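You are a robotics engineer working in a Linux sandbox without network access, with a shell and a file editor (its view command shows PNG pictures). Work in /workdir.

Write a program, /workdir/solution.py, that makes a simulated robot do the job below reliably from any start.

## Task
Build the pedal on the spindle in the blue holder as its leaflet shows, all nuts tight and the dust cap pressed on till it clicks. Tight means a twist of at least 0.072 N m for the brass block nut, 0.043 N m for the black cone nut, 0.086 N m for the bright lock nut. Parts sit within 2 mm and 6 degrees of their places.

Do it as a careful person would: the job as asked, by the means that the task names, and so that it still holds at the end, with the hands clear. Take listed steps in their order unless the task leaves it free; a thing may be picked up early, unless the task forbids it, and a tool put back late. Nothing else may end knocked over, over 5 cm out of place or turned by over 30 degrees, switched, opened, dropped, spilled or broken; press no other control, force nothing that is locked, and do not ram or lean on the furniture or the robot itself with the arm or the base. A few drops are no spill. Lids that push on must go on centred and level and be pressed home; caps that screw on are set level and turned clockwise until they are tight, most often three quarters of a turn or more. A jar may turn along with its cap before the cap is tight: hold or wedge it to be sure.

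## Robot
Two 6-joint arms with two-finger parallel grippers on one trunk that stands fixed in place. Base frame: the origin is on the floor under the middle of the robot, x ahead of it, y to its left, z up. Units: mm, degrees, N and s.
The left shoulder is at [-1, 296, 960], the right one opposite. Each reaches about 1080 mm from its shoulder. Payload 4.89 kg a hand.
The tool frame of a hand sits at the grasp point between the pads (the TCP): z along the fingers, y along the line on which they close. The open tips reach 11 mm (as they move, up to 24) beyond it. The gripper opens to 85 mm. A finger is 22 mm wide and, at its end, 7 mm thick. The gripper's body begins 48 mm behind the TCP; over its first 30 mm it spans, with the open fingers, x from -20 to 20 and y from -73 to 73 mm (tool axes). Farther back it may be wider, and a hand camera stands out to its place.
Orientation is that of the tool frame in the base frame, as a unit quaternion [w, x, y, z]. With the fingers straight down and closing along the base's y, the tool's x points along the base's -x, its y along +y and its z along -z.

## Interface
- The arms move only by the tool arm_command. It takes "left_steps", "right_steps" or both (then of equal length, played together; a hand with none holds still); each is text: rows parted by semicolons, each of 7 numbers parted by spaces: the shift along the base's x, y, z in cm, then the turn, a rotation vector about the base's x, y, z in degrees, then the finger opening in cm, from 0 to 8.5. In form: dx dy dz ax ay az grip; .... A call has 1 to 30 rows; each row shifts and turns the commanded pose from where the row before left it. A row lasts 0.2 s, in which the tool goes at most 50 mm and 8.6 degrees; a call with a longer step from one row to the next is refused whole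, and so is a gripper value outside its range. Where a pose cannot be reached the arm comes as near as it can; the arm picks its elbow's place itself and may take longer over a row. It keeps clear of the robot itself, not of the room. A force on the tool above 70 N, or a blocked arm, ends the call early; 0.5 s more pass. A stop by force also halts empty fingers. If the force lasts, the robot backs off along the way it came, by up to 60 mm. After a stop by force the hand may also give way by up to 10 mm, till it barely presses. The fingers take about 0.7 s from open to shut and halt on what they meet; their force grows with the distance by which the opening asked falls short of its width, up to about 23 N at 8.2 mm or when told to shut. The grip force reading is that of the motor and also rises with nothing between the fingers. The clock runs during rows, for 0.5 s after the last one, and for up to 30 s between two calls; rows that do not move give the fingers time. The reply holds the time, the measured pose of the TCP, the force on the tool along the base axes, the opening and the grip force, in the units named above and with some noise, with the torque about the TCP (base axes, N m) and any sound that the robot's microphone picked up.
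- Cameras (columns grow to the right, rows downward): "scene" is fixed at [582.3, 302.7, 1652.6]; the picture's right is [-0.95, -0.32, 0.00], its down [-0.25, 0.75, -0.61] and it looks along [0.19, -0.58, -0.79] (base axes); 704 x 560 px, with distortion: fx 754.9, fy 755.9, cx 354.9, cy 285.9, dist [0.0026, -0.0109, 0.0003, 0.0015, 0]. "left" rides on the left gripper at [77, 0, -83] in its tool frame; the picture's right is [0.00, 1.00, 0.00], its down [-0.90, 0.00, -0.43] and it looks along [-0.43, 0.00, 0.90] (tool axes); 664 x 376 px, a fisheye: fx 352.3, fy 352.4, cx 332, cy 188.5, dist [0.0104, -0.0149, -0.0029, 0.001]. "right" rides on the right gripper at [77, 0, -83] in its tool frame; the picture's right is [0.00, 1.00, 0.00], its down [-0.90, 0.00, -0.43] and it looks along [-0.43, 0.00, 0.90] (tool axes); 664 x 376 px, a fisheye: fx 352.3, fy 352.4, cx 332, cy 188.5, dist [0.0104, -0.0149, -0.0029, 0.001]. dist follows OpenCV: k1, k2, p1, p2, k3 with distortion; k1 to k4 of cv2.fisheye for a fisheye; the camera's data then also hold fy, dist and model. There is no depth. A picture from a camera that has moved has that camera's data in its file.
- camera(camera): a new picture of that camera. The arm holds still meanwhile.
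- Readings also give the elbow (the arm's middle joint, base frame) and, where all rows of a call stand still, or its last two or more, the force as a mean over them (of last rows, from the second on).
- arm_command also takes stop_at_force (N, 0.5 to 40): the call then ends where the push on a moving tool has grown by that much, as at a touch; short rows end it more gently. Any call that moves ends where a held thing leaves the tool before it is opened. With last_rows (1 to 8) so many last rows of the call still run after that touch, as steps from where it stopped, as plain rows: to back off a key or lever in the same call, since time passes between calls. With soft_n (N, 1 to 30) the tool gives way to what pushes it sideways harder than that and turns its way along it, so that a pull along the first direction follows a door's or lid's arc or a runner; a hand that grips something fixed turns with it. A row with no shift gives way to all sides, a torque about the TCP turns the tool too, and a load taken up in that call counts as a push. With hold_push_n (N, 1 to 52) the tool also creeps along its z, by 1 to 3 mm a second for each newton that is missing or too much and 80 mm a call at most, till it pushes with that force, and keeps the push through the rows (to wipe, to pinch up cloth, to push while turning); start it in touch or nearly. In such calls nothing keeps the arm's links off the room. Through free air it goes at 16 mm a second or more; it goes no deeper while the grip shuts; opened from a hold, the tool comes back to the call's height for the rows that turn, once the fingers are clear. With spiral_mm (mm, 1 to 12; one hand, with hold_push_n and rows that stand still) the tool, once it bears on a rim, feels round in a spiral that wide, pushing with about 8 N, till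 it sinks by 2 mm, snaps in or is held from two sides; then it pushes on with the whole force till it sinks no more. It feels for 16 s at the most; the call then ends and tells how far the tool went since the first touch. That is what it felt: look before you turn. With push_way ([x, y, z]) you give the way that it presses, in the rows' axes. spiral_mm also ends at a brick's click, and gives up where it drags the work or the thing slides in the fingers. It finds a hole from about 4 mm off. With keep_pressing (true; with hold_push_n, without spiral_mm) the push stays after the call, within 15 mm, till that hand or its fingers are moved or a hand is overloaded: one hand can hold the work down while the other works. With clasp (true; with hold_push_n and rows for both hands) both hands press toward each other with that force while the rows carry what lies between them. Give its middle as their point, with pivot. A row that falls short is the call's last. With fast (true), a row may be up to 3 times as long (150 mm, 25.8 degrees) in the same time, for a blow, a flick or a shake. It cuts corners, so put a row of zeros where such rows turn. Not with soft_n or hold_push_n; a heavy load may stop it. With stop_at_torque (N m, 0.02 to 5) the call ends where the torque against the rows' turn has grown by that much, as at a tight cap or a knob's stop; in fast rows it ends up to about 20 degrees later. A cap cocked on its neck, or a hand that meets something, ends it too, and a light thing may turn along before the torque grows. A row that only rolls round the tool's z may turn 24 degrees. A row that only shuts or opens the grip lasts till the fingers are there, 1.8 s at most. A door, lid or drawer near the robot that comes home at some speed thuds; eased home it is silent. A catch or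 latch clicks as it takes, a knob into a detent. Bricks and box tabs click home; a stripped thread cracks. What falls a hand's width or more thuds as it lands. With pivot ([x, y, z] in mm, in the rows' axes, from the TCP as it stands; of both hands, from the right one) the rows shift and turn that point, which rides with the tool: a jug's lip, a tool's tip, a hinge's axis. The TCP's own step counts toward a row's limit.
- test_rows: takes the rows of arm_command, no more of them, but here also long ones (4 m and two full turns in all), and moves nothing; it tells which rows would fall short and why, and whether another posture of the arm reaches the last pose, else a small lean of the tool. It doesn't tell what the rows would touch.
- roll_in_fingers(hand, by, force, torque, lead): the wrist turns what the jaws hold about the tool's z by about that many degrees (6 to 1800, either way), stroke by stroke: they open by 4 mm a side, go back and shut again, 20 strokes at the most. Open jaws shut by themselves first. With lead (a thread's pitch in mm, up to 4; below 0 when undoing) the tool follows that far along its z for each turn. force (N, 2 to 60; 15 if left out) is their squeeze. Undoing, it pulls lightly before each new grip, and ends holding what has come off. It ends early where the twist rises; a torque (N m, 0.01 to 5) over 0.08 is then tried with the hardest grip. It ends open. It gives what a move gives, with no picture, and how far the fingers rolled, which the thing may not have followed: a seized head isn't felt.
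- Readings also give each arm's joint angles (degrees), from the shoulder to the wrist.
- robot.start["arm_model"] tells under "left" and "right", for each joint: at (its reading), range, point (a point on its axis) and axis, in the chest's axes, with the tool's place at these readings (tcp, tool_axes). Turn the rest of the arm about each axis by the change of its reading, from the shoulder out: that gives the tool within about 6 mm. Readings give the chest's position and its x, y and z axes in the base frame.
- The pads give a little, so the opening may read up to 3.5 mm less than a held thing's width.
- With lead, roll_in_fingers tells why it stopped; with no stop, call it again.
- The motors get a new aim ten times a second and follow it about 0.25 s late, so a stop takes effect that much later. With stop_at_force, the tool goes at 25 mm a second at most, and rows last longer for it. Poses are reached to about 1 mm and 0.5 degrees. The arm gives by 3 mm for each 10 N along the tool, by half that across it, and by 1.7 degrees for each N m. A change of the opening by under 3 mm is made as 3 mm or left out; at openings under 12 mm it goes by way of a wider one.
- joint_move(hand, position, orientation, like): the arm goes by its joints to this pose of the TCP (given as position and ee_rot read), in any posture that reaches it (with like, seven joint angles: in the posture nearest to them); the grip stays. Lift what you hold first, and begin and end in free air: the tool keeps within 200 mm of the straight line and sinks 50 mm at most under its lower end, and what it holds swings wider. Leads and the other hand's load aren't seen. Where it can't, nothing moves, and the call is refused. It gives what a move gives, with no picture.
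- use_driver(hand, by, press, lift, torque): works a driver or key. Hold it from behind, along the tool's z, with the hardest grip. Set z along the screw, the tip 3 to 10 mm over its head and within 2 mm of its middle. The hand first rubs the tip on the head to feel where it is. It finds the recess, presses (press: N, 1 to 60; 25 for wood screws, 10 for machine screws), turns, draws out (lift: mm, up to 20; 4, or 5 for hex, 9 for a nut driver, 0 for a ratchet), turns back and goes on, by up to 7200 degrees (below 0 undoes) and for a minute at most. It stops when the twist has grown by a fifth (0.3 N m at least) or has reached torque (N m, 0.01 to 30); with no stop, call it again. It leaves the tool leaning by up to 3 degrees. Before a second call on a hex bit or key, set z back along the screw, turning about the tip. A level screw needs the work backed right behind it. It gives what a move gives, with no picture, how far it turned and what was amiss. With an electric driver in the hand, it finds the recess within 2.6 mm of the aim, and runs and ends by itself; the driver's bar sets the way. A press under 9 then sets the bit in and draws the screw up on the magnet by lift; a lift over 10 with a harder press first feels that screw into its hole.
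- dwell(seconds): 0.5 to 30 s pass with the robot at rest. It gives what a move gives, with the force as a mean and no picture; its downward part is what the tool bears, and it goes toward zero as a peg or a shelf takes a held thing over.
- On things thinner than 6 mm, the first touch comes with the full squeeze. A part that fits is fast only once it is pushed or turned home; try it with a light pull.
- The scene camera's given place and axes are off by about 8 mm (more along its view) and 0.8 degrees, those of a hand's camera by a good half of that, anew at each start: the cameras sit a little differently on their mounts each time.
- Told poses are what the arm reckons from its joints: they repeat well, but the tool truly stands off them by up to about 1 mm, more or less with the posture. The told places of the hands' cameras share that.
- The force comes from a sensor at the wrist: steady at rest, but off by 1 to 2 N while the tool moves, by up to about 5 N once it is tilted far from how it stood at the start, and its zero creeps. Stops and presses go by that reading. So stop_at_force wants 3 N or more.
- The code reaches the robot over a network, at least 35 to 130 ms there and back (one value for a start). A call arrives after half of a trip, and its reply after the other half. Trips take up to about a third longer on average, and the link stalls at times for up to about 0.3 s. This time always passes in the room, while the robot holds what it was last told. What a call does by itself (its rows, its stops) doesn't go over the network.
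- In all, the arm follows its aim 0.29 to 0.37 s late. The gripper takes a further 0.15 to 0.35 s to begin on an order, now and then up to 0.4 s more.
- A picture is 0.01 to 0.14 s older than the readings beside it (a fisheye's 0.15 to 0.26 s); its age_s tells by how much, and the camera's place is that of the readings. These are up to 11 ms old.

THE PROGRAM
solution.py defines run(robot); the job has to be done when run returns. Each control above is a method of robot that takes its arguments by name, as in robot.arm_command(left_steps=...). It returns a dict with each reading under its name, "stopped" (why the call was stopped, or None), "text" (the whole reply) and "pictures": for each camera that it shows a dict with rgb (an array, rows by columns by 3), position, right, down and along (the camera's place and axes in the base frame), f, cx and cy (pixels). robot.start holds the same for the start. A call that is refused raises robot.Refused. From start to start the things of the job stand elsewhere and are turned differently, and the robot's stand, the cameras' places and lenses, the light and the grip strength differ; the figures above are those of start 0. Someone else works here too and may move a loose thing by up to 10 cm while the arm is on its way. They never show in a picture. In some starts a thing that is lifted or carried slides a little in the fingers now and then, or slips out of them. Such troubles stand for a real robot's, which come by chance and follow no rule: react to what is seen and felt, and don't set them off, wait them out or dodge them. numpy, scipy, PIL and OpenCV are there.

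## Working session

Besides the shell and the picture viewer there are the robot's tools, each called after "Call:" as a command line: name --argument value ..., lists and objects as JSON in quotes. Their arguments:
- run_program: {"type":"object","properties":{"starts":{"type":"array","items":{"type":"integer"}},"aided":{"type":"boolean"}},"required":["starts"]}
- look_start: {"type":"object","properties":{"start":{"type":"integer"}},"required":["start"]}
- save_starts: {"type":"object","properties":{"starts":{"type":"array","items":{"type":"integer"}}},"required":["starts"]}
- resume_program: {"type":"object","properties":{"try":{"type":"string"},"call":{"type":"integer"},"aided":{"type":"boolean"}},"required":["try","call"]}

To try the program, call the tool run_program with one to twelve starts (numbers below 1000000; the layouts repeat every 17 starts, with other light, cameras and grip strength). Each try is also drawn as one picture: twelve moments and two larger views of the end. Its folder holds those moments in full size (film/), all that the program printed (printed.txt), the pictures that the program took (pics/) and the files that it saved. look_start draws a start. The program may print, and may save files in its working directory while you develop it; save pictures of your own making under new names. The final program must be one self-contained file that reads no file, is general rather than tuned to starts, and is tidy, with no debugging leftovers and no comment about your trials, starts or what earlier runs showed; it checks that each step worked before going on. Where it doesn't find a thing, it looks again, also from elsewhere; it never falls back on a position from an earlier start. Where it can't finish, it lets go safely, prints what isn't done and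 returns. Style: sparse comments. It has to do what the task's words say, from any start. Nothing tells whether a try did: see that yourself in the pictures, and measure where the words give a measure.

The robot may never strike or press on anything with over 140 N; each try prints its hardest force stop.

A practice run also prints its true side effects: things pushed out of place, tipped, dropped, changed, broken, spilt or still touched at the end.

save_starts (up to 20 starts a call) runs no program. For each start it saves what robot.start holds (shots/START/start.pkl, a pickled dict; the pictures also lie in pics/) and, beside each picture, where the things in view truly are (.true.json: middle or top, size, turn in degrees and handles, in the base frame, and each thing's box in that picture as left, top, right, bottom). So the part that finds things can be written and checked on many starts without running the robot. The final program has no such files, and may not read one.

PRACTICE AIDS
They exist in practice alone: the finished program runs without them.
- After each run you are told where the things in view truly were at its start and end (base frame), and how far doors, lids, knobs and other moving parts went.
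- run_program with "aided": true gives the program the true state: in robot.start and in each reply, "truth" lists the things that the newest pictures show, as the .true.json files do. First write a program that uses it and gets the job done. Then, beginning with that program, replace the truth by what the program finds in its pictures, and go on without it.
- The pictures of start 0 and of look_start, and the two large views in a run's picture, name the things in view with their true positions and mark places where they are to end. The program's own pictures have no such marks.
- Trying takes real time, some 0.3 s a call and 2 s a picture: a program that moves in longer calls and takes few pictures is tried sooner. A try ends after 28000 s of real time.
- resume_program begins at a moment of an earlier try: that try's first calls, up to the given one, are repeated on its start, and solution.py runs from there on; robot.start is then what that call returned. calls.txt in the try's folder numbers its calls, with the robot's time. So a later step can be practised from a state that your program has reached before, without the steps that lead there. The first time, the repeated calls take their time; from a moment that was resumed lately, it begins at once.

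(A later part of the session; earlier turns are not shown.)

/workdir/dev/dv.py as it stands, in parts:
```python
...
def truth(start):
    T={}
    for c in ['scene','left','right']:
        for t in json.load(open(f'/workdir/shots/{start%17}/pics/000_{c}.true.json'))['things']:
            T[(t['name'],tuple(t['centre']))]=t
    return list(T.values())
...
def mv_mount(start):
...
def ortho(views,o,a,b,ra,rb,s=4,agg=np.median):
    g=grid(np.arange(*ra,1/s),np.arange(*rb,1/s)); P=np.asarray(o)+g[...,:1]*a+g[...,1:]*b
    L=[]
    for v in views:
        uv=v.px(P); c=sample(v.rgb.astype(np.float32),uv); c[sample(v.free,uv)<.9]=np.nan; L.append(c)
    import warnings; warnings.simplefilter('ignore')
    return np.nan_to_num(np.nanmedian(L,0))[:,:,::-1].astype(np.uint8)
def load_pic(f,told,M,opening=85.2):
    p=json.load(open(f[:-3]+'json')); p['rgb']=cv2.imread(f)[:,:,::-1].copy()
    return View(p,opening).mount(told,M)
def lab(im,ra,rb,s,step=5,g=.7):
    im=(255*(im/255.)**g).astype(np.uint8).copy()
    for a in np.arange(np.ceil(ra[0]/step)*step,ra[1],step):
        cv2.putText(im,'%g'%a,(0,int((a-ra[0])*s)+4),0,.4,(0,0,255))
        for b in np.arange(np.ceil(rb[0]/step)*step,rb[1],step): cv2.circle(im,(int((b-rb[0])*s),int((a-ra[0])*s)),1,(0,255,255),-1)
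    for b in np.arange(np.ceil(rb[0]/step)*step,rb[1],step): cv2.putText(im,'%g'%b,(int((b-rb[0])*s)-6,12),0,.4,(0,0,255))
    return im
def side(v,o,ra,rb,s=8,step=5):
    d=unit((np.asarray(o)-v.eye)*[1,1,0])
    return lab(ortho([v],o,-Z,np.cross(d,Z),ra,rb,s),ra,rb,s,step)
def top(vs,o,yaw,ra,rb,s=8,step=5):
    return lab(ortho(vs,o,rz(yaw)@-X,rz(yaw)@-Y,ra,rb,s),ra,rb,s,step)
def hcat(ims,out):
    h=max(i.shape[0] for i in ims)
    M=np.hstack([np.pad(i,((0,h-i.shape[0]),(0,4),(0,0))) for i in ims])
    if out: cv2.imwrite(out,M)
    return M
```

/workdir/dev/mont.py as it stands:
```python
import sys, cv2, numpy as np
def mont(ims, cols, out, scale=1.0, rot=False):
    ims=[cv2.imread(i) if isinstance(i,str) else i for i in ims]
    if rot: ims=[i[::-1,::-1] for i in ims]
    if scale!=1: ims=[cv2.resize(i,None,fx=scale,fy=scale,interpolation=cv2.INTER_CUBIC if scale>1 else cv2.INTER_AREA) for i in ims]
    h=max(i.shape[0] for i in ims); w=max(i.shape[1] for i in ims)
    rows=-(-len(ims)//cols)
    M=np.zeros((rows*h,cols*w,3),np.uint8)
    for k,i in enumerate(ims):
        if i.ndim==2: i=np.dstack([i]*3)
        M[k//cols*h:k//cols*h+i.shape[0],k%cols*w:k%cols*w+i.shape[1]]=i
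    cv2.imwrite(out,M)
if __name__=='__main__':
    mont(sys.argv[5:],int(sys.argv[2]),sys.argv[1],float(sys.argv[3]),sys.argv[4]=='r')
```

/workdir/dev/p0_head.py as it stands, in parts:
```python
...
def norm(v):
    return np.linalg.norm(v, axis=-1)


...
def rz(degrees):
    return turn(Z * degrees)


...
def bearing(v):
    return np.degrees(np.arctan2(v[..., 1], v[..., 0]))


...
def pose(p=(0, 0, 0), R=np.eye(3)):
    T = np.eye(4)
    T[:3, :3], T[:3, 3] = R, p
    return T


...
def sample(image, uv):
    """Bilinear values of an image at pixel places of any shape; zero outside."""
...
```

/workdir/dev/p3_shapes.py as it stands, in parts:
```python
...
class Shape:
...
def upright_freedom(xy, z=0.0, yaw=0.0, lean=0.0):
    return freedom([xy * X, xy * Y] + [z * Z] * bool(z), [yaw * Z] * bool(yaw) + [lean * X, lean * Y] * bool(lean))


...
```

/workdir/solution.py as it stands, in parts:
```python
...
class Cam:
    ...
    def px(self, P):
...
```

View /workdir/pics/m.png

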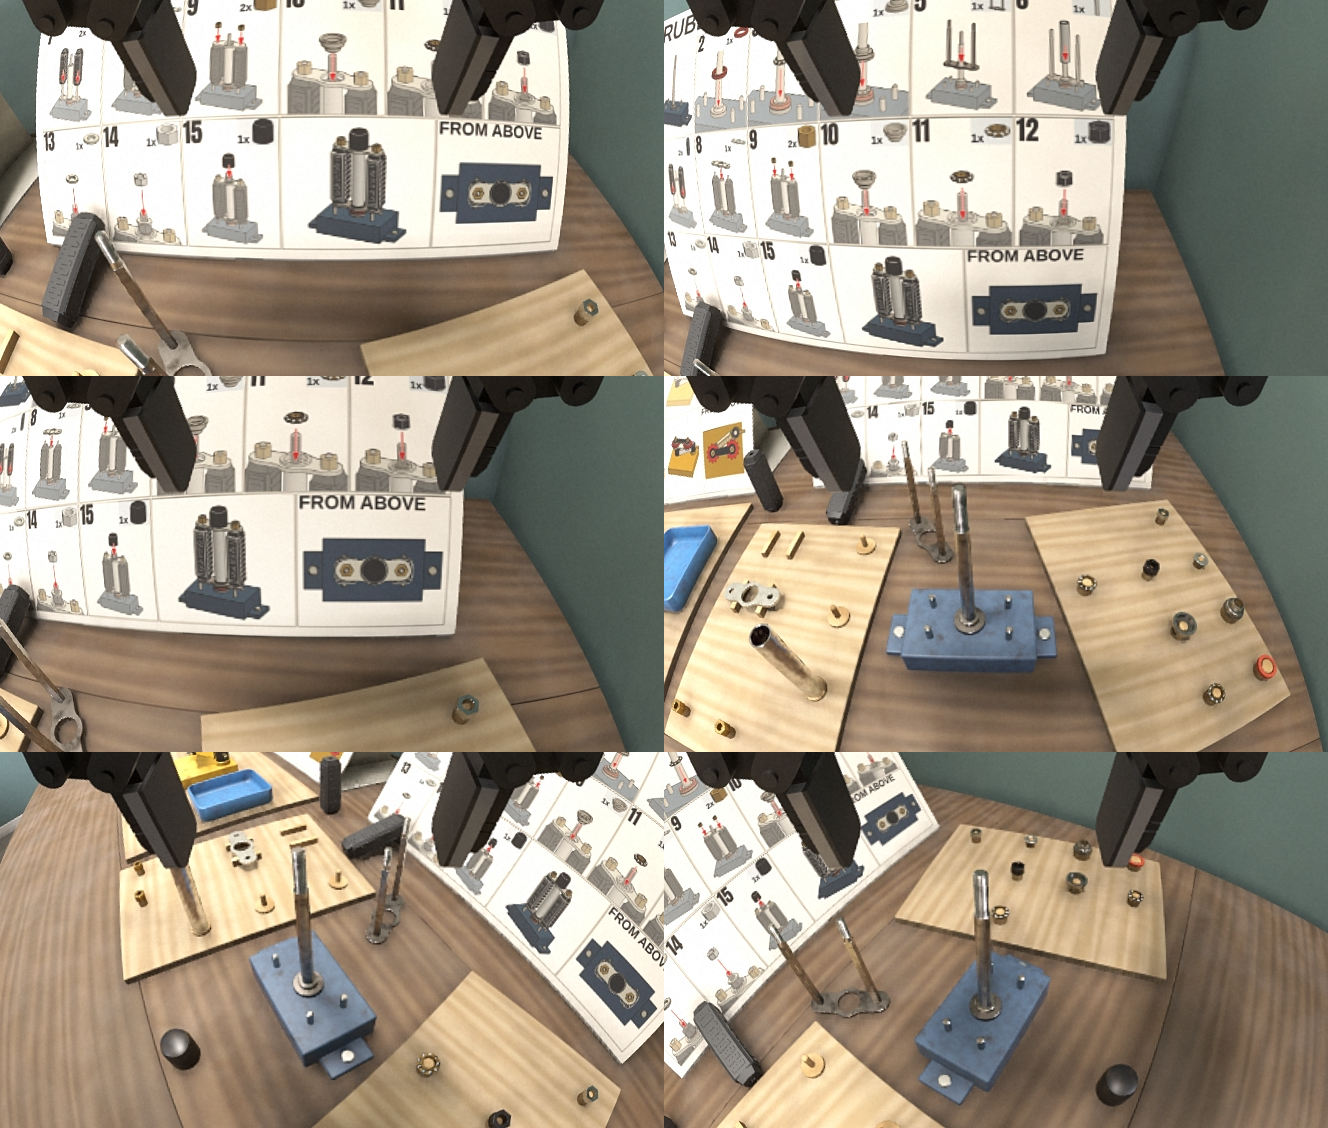

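```bash
cd /workdir/dev; cat > t_geo.py <<'E'
from dv import *
V,told,M=mv_mount(0)
C={f[-13:-10]:load_pic(f,told,M) for f in sorted(glob.glob('../runs/003_start0/pics/*right.png'))[1:]}
sh=Shape(box(58,94,0,25),rod(4.25,25,118),rod(11,25,28.5),rod(3.5,118,147))
T,sc=fit(sh,pose([825,-264.5,740]),V[9:12]+V[-4:]+[C['075'],C['078'],C['082']],upright_freedom(2,2,3)); print(T[:3,3],bearing(T[:,0]),sc)
o=T[:3,3]; yaw=bearing(T[:,0])
a=top([C['075'],C['096'],C['100'],V[-3],V[-2],V[-4]],o+25*Z,yaw,(-35,35),(-70,70),6,10)
b=top([C['075'],C['096'],C['100'],V[-3],V[-2],V[-4]],o+5*Z,yaw,(-35,35),(-70,70),6,10)
hcat([np.vstack([a,b]),side(C['078'],o,(-155,-20),(-16,16),6),side(C['082'],o,(-70,-10),(-18,18),12),side(V[-1],o,(-155,-105),(-10,10),16)],'../pics/m.png')
im=cv2.imread('../runs/002_start0/pics/016_right.png')[::-1,::-1]
cv2.imwrite('../pics/m2.png',cv2.resize(im[115:255,165:455],None,fx=4.5,fy=4.5,interpolation=cv2.INTER_CUBIC))
E
python t_geo.py
```

```text
[ 824.58 -264.51  739.59] 0.07116983321328536 0.6095081075513489
```

View /workdir/pics/m.png

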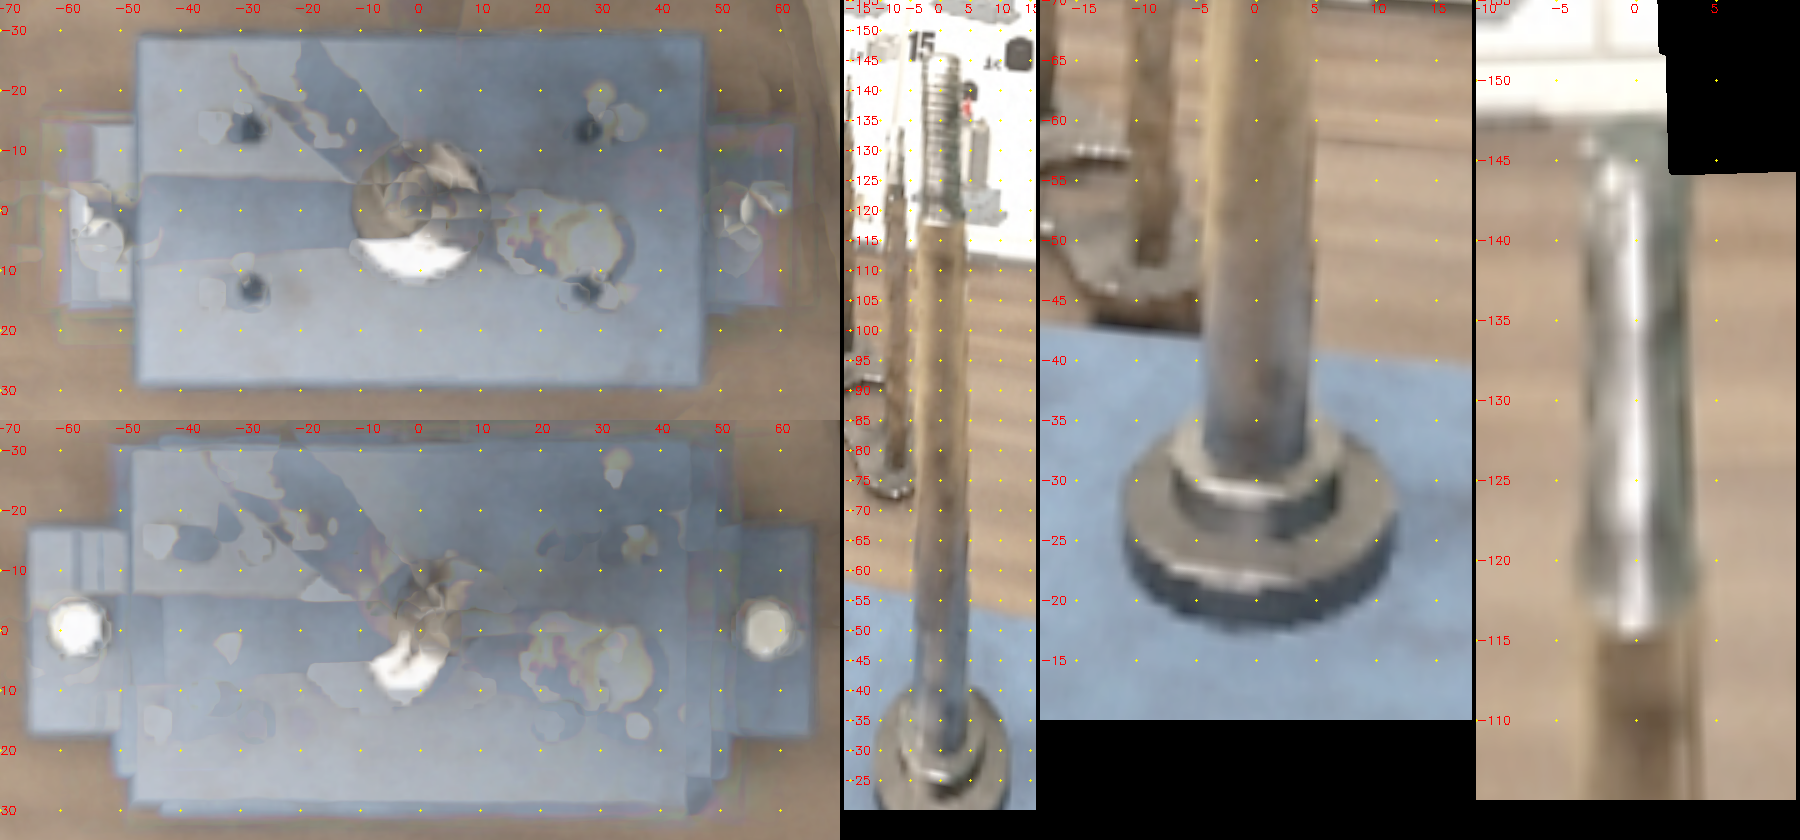

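View /workdir/pics/m2.png

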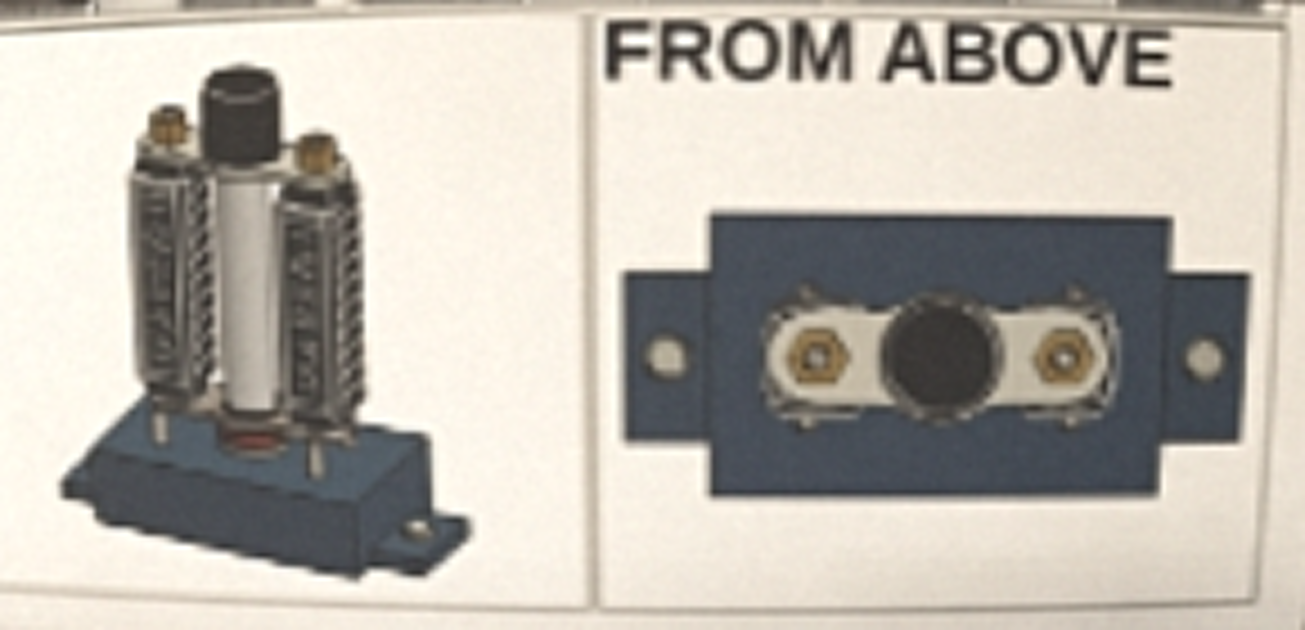

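```bash
cd /workdir/dev; cat > t_geo.py <<'E'
from dv import *
V,told,M=mv_mount(0)
C={f[-13:-10]:load_pic(f,told,M) for f in sorted(glob.glob('../runs/003_start0/pics/*right.png'))[1:]}
ims=[]
for t in truth(0):
    c=np.array(t['centre'])
    if t['size'][2]>20 or t['size'][0]>30: continue
    vs=[(k,v) for k,v in C.items() if sample(v.free,v.px(c))>.9 and norm(v.eye-c)<170]
    el=lambda v: np.degrees(np.arcsin((v.eye-c)[2]/norm(v.eye-c)))
    print(t['name'],c,[(k,int(norm(v.eye-c)),int(el(v))) for k,v in vs])
    if not vs: continue
    hi=max(vs,key=lambda kv: el(kv[1])-norm(kv[1].eye-c)/4)[1]; lo=min(vs,key=lambda kv: el(kv[1])+norm(kv[1].eye-c)/4)[1]
    ims.append(np.vstack([top([hi],[c[0],c[1],t['foot_top_z'][1]],0,(-14,14),(-14,14),9),side(lo,[c[0],c[1],749],(-26,8),(-14,14),9)]))
mont(ims,5,'../pics/m.png')
E
python t_geo.py
```

```text
dust seal [ 774. -515.  759.] [('022', 148, 48), ('026', 145, 56), ('029', 141, 56), ('033', 142, 57)]
ball cage [ 760. -451.  759.] [('022', 118, 69), ('026', 122, 79)]
ball cage [ 867. -360.  759.] [('040', 155, 62), ('043', 141, 40), ('047', 141, 54), ('050', 132, 53)]
pedal cup [ 836. -500.  762.] [('026', 163, 46), ('029', 159, 46), ('033', 155, 48), ('036', 148, 51), ('040', 153, 62), ('043', 125, 45)]
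pedal cup [ 821. -437.  758.] [('022', 147, 49), ('026', 146, 56), ('029', 142, 56), ('033', 140, 59), ('036', 133, 63), ('040', 142, 76), ('043', 100, 68)]
spindle washer [ 896. -486.  758.] [('040', 156, 63), ('043', 155, 36), ('047', 137, 57), ('050', 126, 58)]
brass block nut [724. -18. 761.] [('055', 137, 82), ('058', 131, 42)]
brass block nut [719. -78. 761.] [('055', 147, 67), ('058', 139, 40)]
black cone nut [ 881. -423.  761.] [('036', 167, 43), ('040', 139, 77), ('043', 131, 43), ('047', 120, 68), ('050', 110, 71)]
bright lock nut [ 957. -462.  760.] [('047', 165, 43), ('050', 152, 43)]
```

View /workdir/pics/m.png

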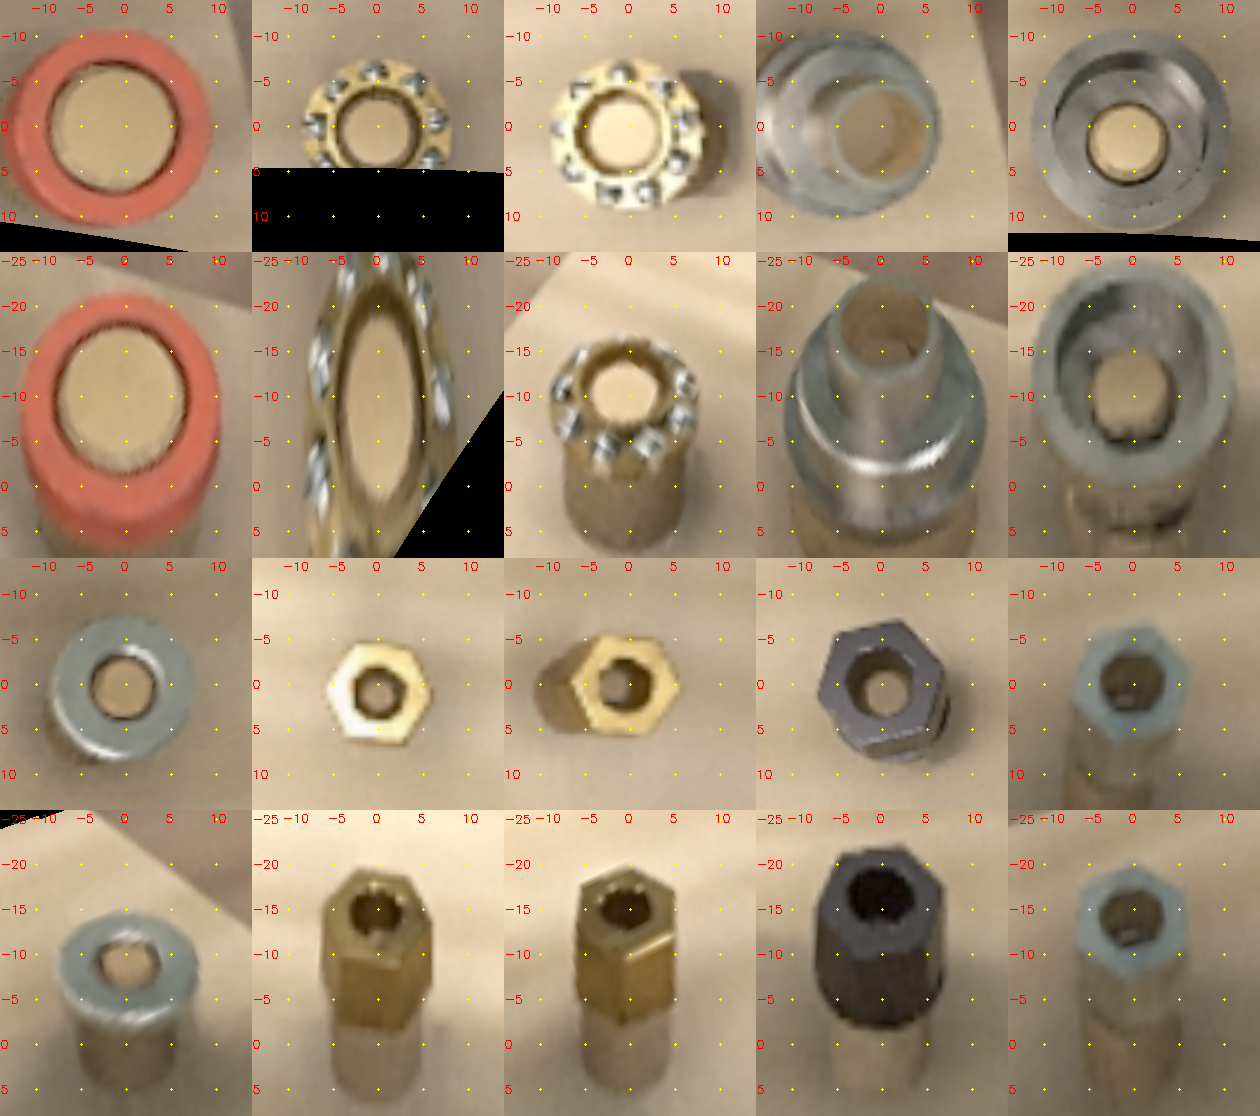

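```bash
cd /workdir/dev; cat > t_geo.py <<'E'
from dv import *
V,told,M=mv_mount(0)
C={f[-13:-10]:load_pic(f,told,M) for f in sorted(glob.glob('../runs/003_start0/pics/*right.png'))[1:]}
a=top([C['062']],[846,-57,761],-4,(-18,18),(-40,40),8)
b=top([C['091']],[932,-219,743],-55,(-18,18),(-40,40),8)
c=top([C['096']],[932,-219,743],-55,(-18,18),(-40,40),8)
d=np.vstack([top([C['070']],[769,-149,832],0,(-14,14),(-14,14),8),side(C['087'],[717,-261,740],(-40,12),(-14,14),8)])
f=lab(ortho([C['104']],[932,-219,740],-Z,rz(-145)@X,(-105,10),(-42,42),7.5),(-105,10),(-42,42),7.5)
hcat([np.vstack([a,b,c]),d,f],'../pics/m.png')
mont([C[k].rgb[:,:,::-1] for k in ('100','104','065','070')],2,'../pics/m2.png',1.0,True)
E
python t_geo.py
```

```text
(no output)
```

View /workdir/pics/m.png

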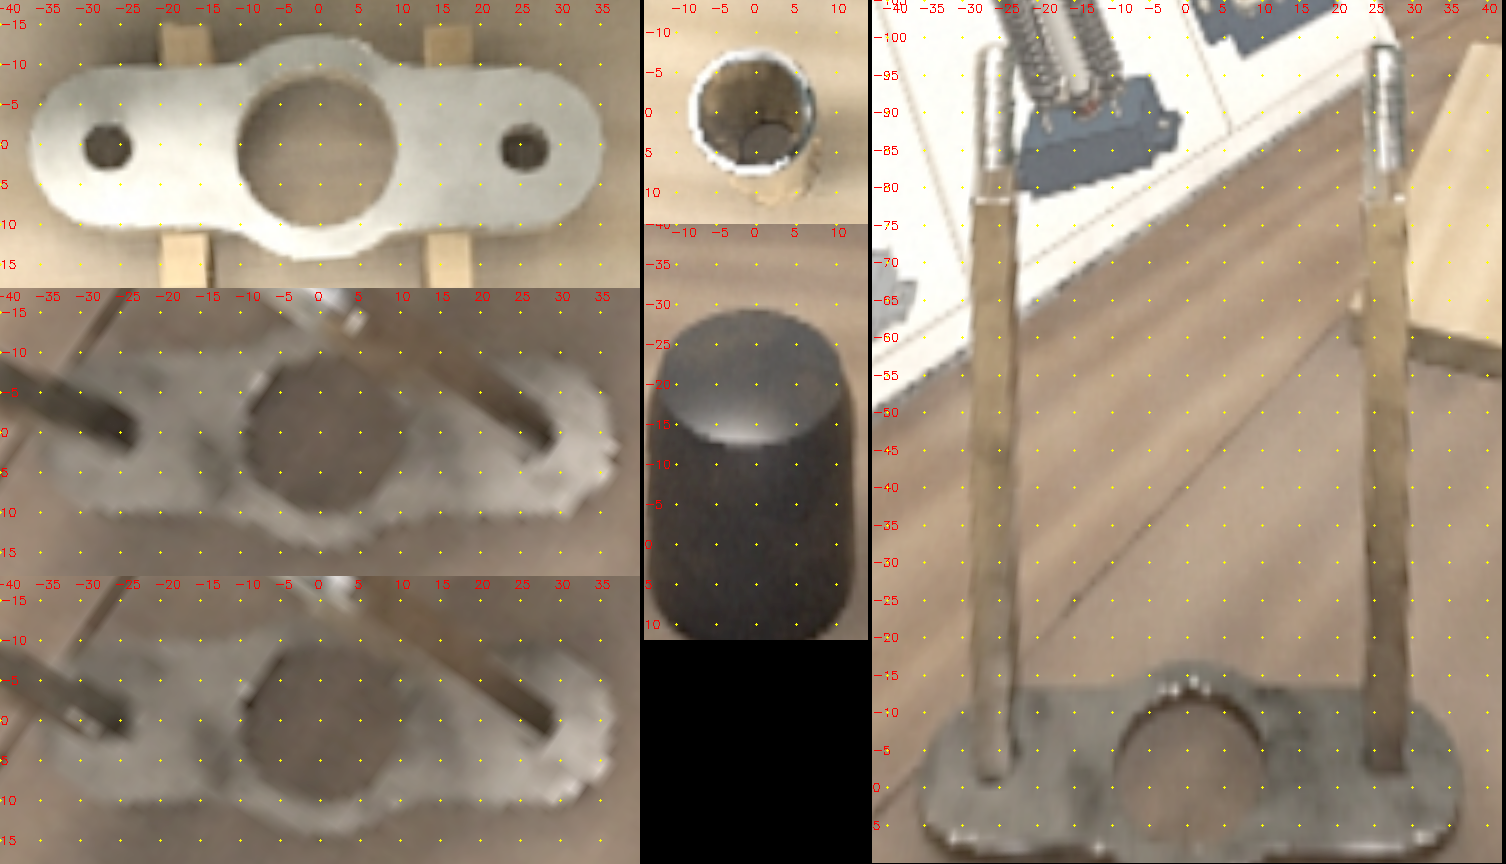

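View /workdir/pics/m2.png

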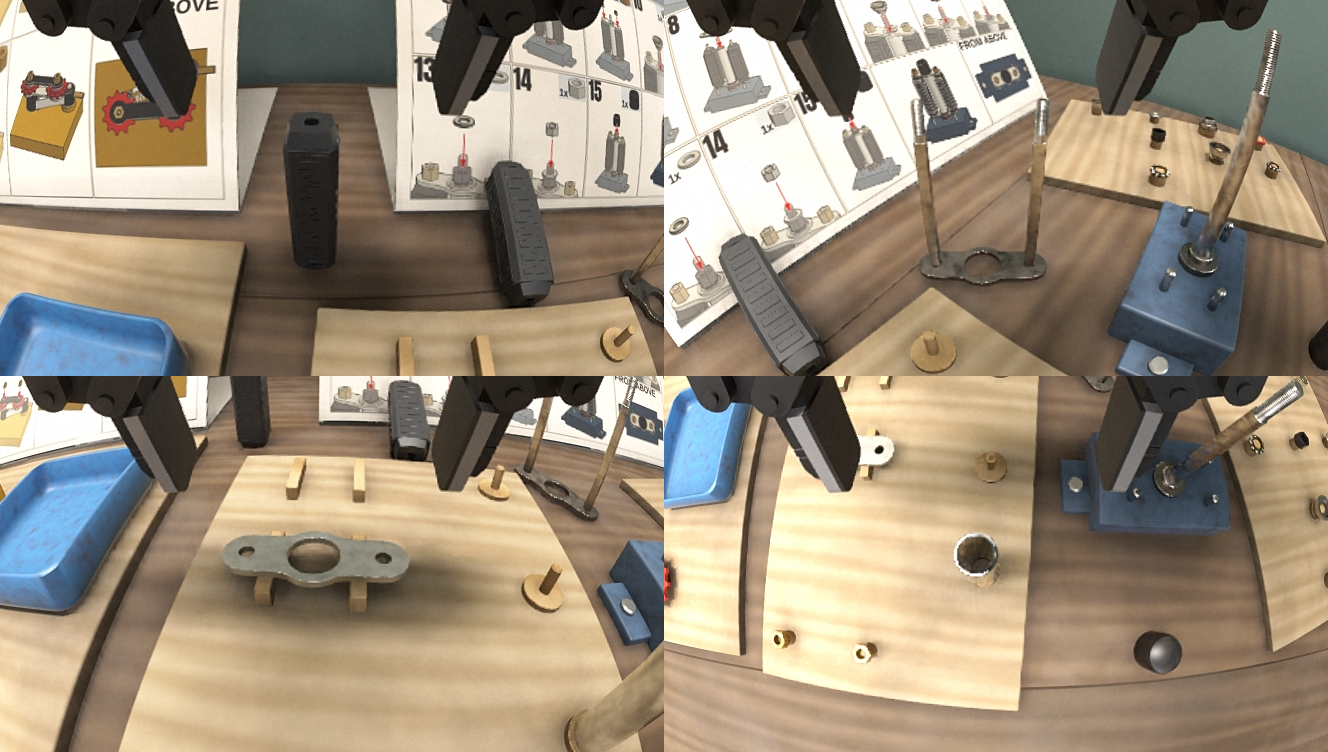

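```bash
cd /workdir/dev; cat > t_geo.py <<'E'
from dv import *
V,told,M=mv_mount(0)
C={f[-13:-10]:load_pic(f,told,M) for f in sorted(glob.glob('../runs/003_start0/pics/*right.png'))[1:]}
def boost(im): return np.clip(im.astype(float)*2.2,0,255).astype(np.uint8)
a=boost(ortho([C['100']],[992,-8,822],rz(-3)@-X,rz(-3)@-Y,(-16,16),(-16,16),10)); a=lab(a,(-16,16),(-16,16),10,g=1)
b=lab(boost(ortho([C['100']],[992-12.5,-8,740],-Z,rz(-3)@-Y,(-92,4),(-16,16),8)),(-92,4),(-16,16),8,g=1)
c=np.array([989,-118,762.]); ax=rz(-5)@np.array([np.sin(np.radians(74)),0,np.cos(np.radians(74))]); sd=rz(-5)@-Y; up=np.cross(sd,ax)
d=lab(boost(ortho([C['104']],c+11*up*np.sign(up[2]),-ax,sd,(-48,48),(-18,18),8)),(-48,48),(-18,18),8,g=1)
e=lab(boost(ortho([C['100']],c+11*up*np.sign(up[2]),-ax,sd,(-48,48),(-18,18),8)),(-48,48),(-18,18),8,g=1)
f=lab(boost(ortho([C['065']],c-41*ax,-up*np.sign(up[2]),sd,(-16,16),(-16,16),10)),(-16,16),(-16,16),10,g=1)
hcat([np.vstack([a,f]),b,d,e],'../pics/m.png')
for s in range(17):
    print(s,[(t['name'][-5:],[int(x) for x in t['centre']],int(t['yaw']),t['tilt']) for t in truth(s) if t['name'] in('tread block','pedal cage frame','black dust cap')])
E
python t_geo.py
```

```text
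0 [('frame', [932, -219, 790], -145, 0), ('block', [992, -8, 781], -93, 0), ('block', [989, -118, 762], -5, 74), ('t cap', [717, -261, 752], -77, 0)]
1 [('frame', [744, -386, 790], -127, 5), ('block', [835, -397, 781], -145, 0), ('block', [729, -364, 754], -37, 87), ('t cap', [678, -140, 761], 67, 0)]
2 [('frame', [794, -263, 790], 174, 0), ('block', [607, -279, 781], -92, 0), ('block', [724, -303, 781], -110, 0), ('t cap', [406, -135, 752], -145, 0)]
3 [('frame', [858, -327, 790], 125, 0), ('block', [559, -463, 781], 144, 0), ('block', [854, -103, 790], 98, 0), ('t cap', [599, -368, 752], 92, 0)]
4 [('frame', [747, -191, 753], -3, 91), ('block', [593, -115, 781], -94, 0), ('block', [872, -63, 790], 103, 0), ('t cap', [844, -332, 752], -53, 0)]
5 [('frame', [849, -161, 770], -85, 70), ('block', [600, -244, 751], -9, 90), ('block', [844, -254, 781], 152, 0), ('t cap', [573, -362, 752], -161, 0)]
6 [('frame', [812, -455, 790], 166, 0), ('block', [786, -399, 781], -37, 0), ('block', [546, -231, 781], -114, 0), ('t cap', [851, -391, 752], 140, 0)]
7 [('frame', [603, -56, 790], 177, 0), ('block', [615, -275, 781], 164, 0), ('block', [698, -297, 781], 112, 0), ('t cap', [617, -188, 752], -58, 0)]
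8 [('frame', [679, -301, 764], -128, 89), ('block', [837, -318, 781], -170, 0), ('block', [936, -104, 752], -81, 90), ('t cap', [770, -274, 761], -164, 0)]
9 [('frame', [850, -341, 790], -151, 0), ('block', [597, -318, 781], -145, 0), ('block', [790, -417, 781], 26, 0), ('t cap', [715, -204, 761], 27, 0)]
10 [('frame', [646, -110, 790], -146, 0), ('block', [914, -6, 790], -35, 0), ('block', [921, -216, 781], 175, 0), ('t cap', [984, -266, 752], 65, 0)]
11 [('frame', [648, -300, 790], 174, 0), ('block', [605, -400, 781], -63, 0), ('block', [901, -395, 781], 124, 0), ('t cap', [830, -348, 752], -2, 0)]
12 [('frame', [837, -344, 790], -62, 0), ('block', [564, -412, 781], 18, 0), ('block', [619, -289, 781], -169, 0), ('t cap', [536, -293, 752], 78, 0)]
13 [('frame', [837, -91, 753], -102, 102), ('block', [460, -10, 781], -80, 0), ('block', [488, -146, 752], 75, 90), ('t cap', [760, -276, 752], 125, 0)]
14 [('frame', [550, -380, 751], -109, 94), ('block', [774, -337, 781], 45, 0), ('block', [359, -217, 751], -88, 90), ('t cap', [763, -386, 752], 74, 0)]
15 [('frame', [772, -292, 790], -69, 0), ('block', [1012, -107, 779], -176, 39), ('block', [663, -157, 781], 178, 0), ('t cap', [884, -203, 753], -4, 90)]
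16 [('frame', [873, -274, 751], 172, 98), ('block', [585, -267, 781], -8, 0), ('block', [855, -397, 781], -131, 0), ('t cap', [828, -327, 752], 80, 0)]
```

View /workdir/pics/m.png

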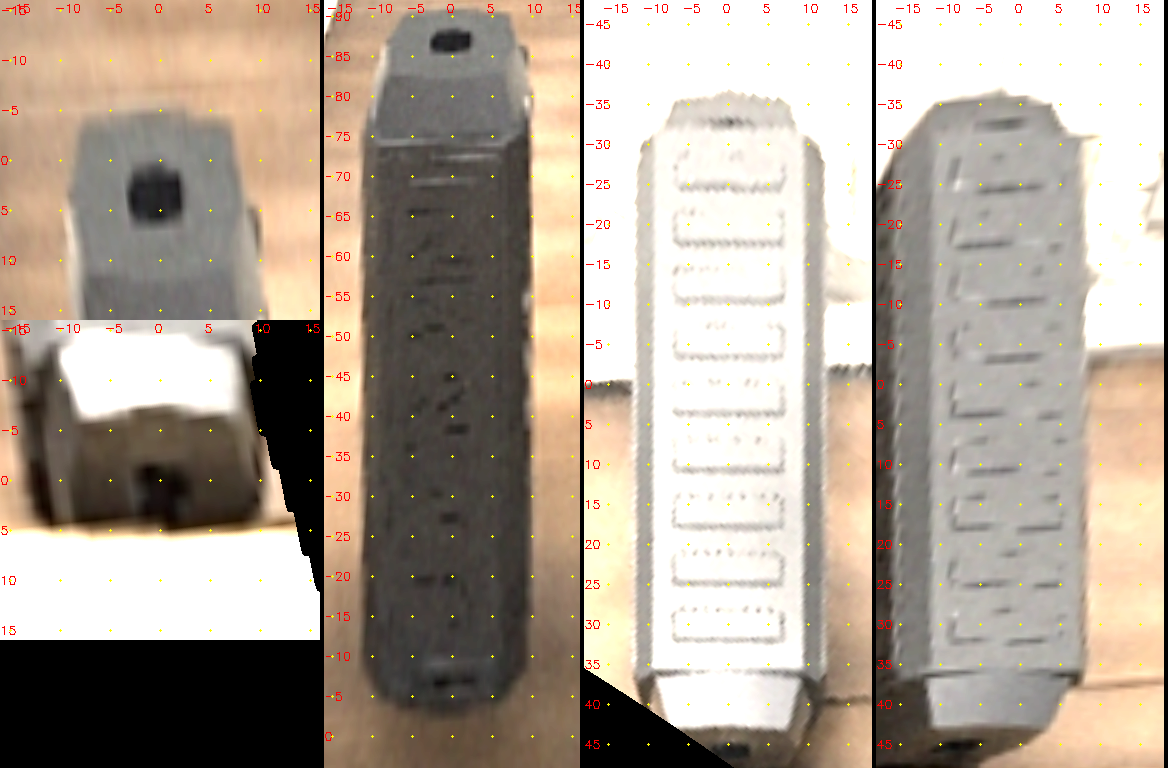

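```bash
cd /workdir/dev
cat > t_map.py <<'E'
from dv import *
ims=[]
for s in map(int,sys.argv[1:]):
    V,told,M=mv_mount(s)
    im=ortho(V,[0,0,740],-X,-Y,(-1200,-300),(-300,750),.55)
    ims.append(lab(im,(-1200,-300),(-300,750),.55,100,g=.9))
mont(ims,3,'../pics/m.png')
E
python t_map.py 0 1 2 5 8 14
```

```text
(no output)
```

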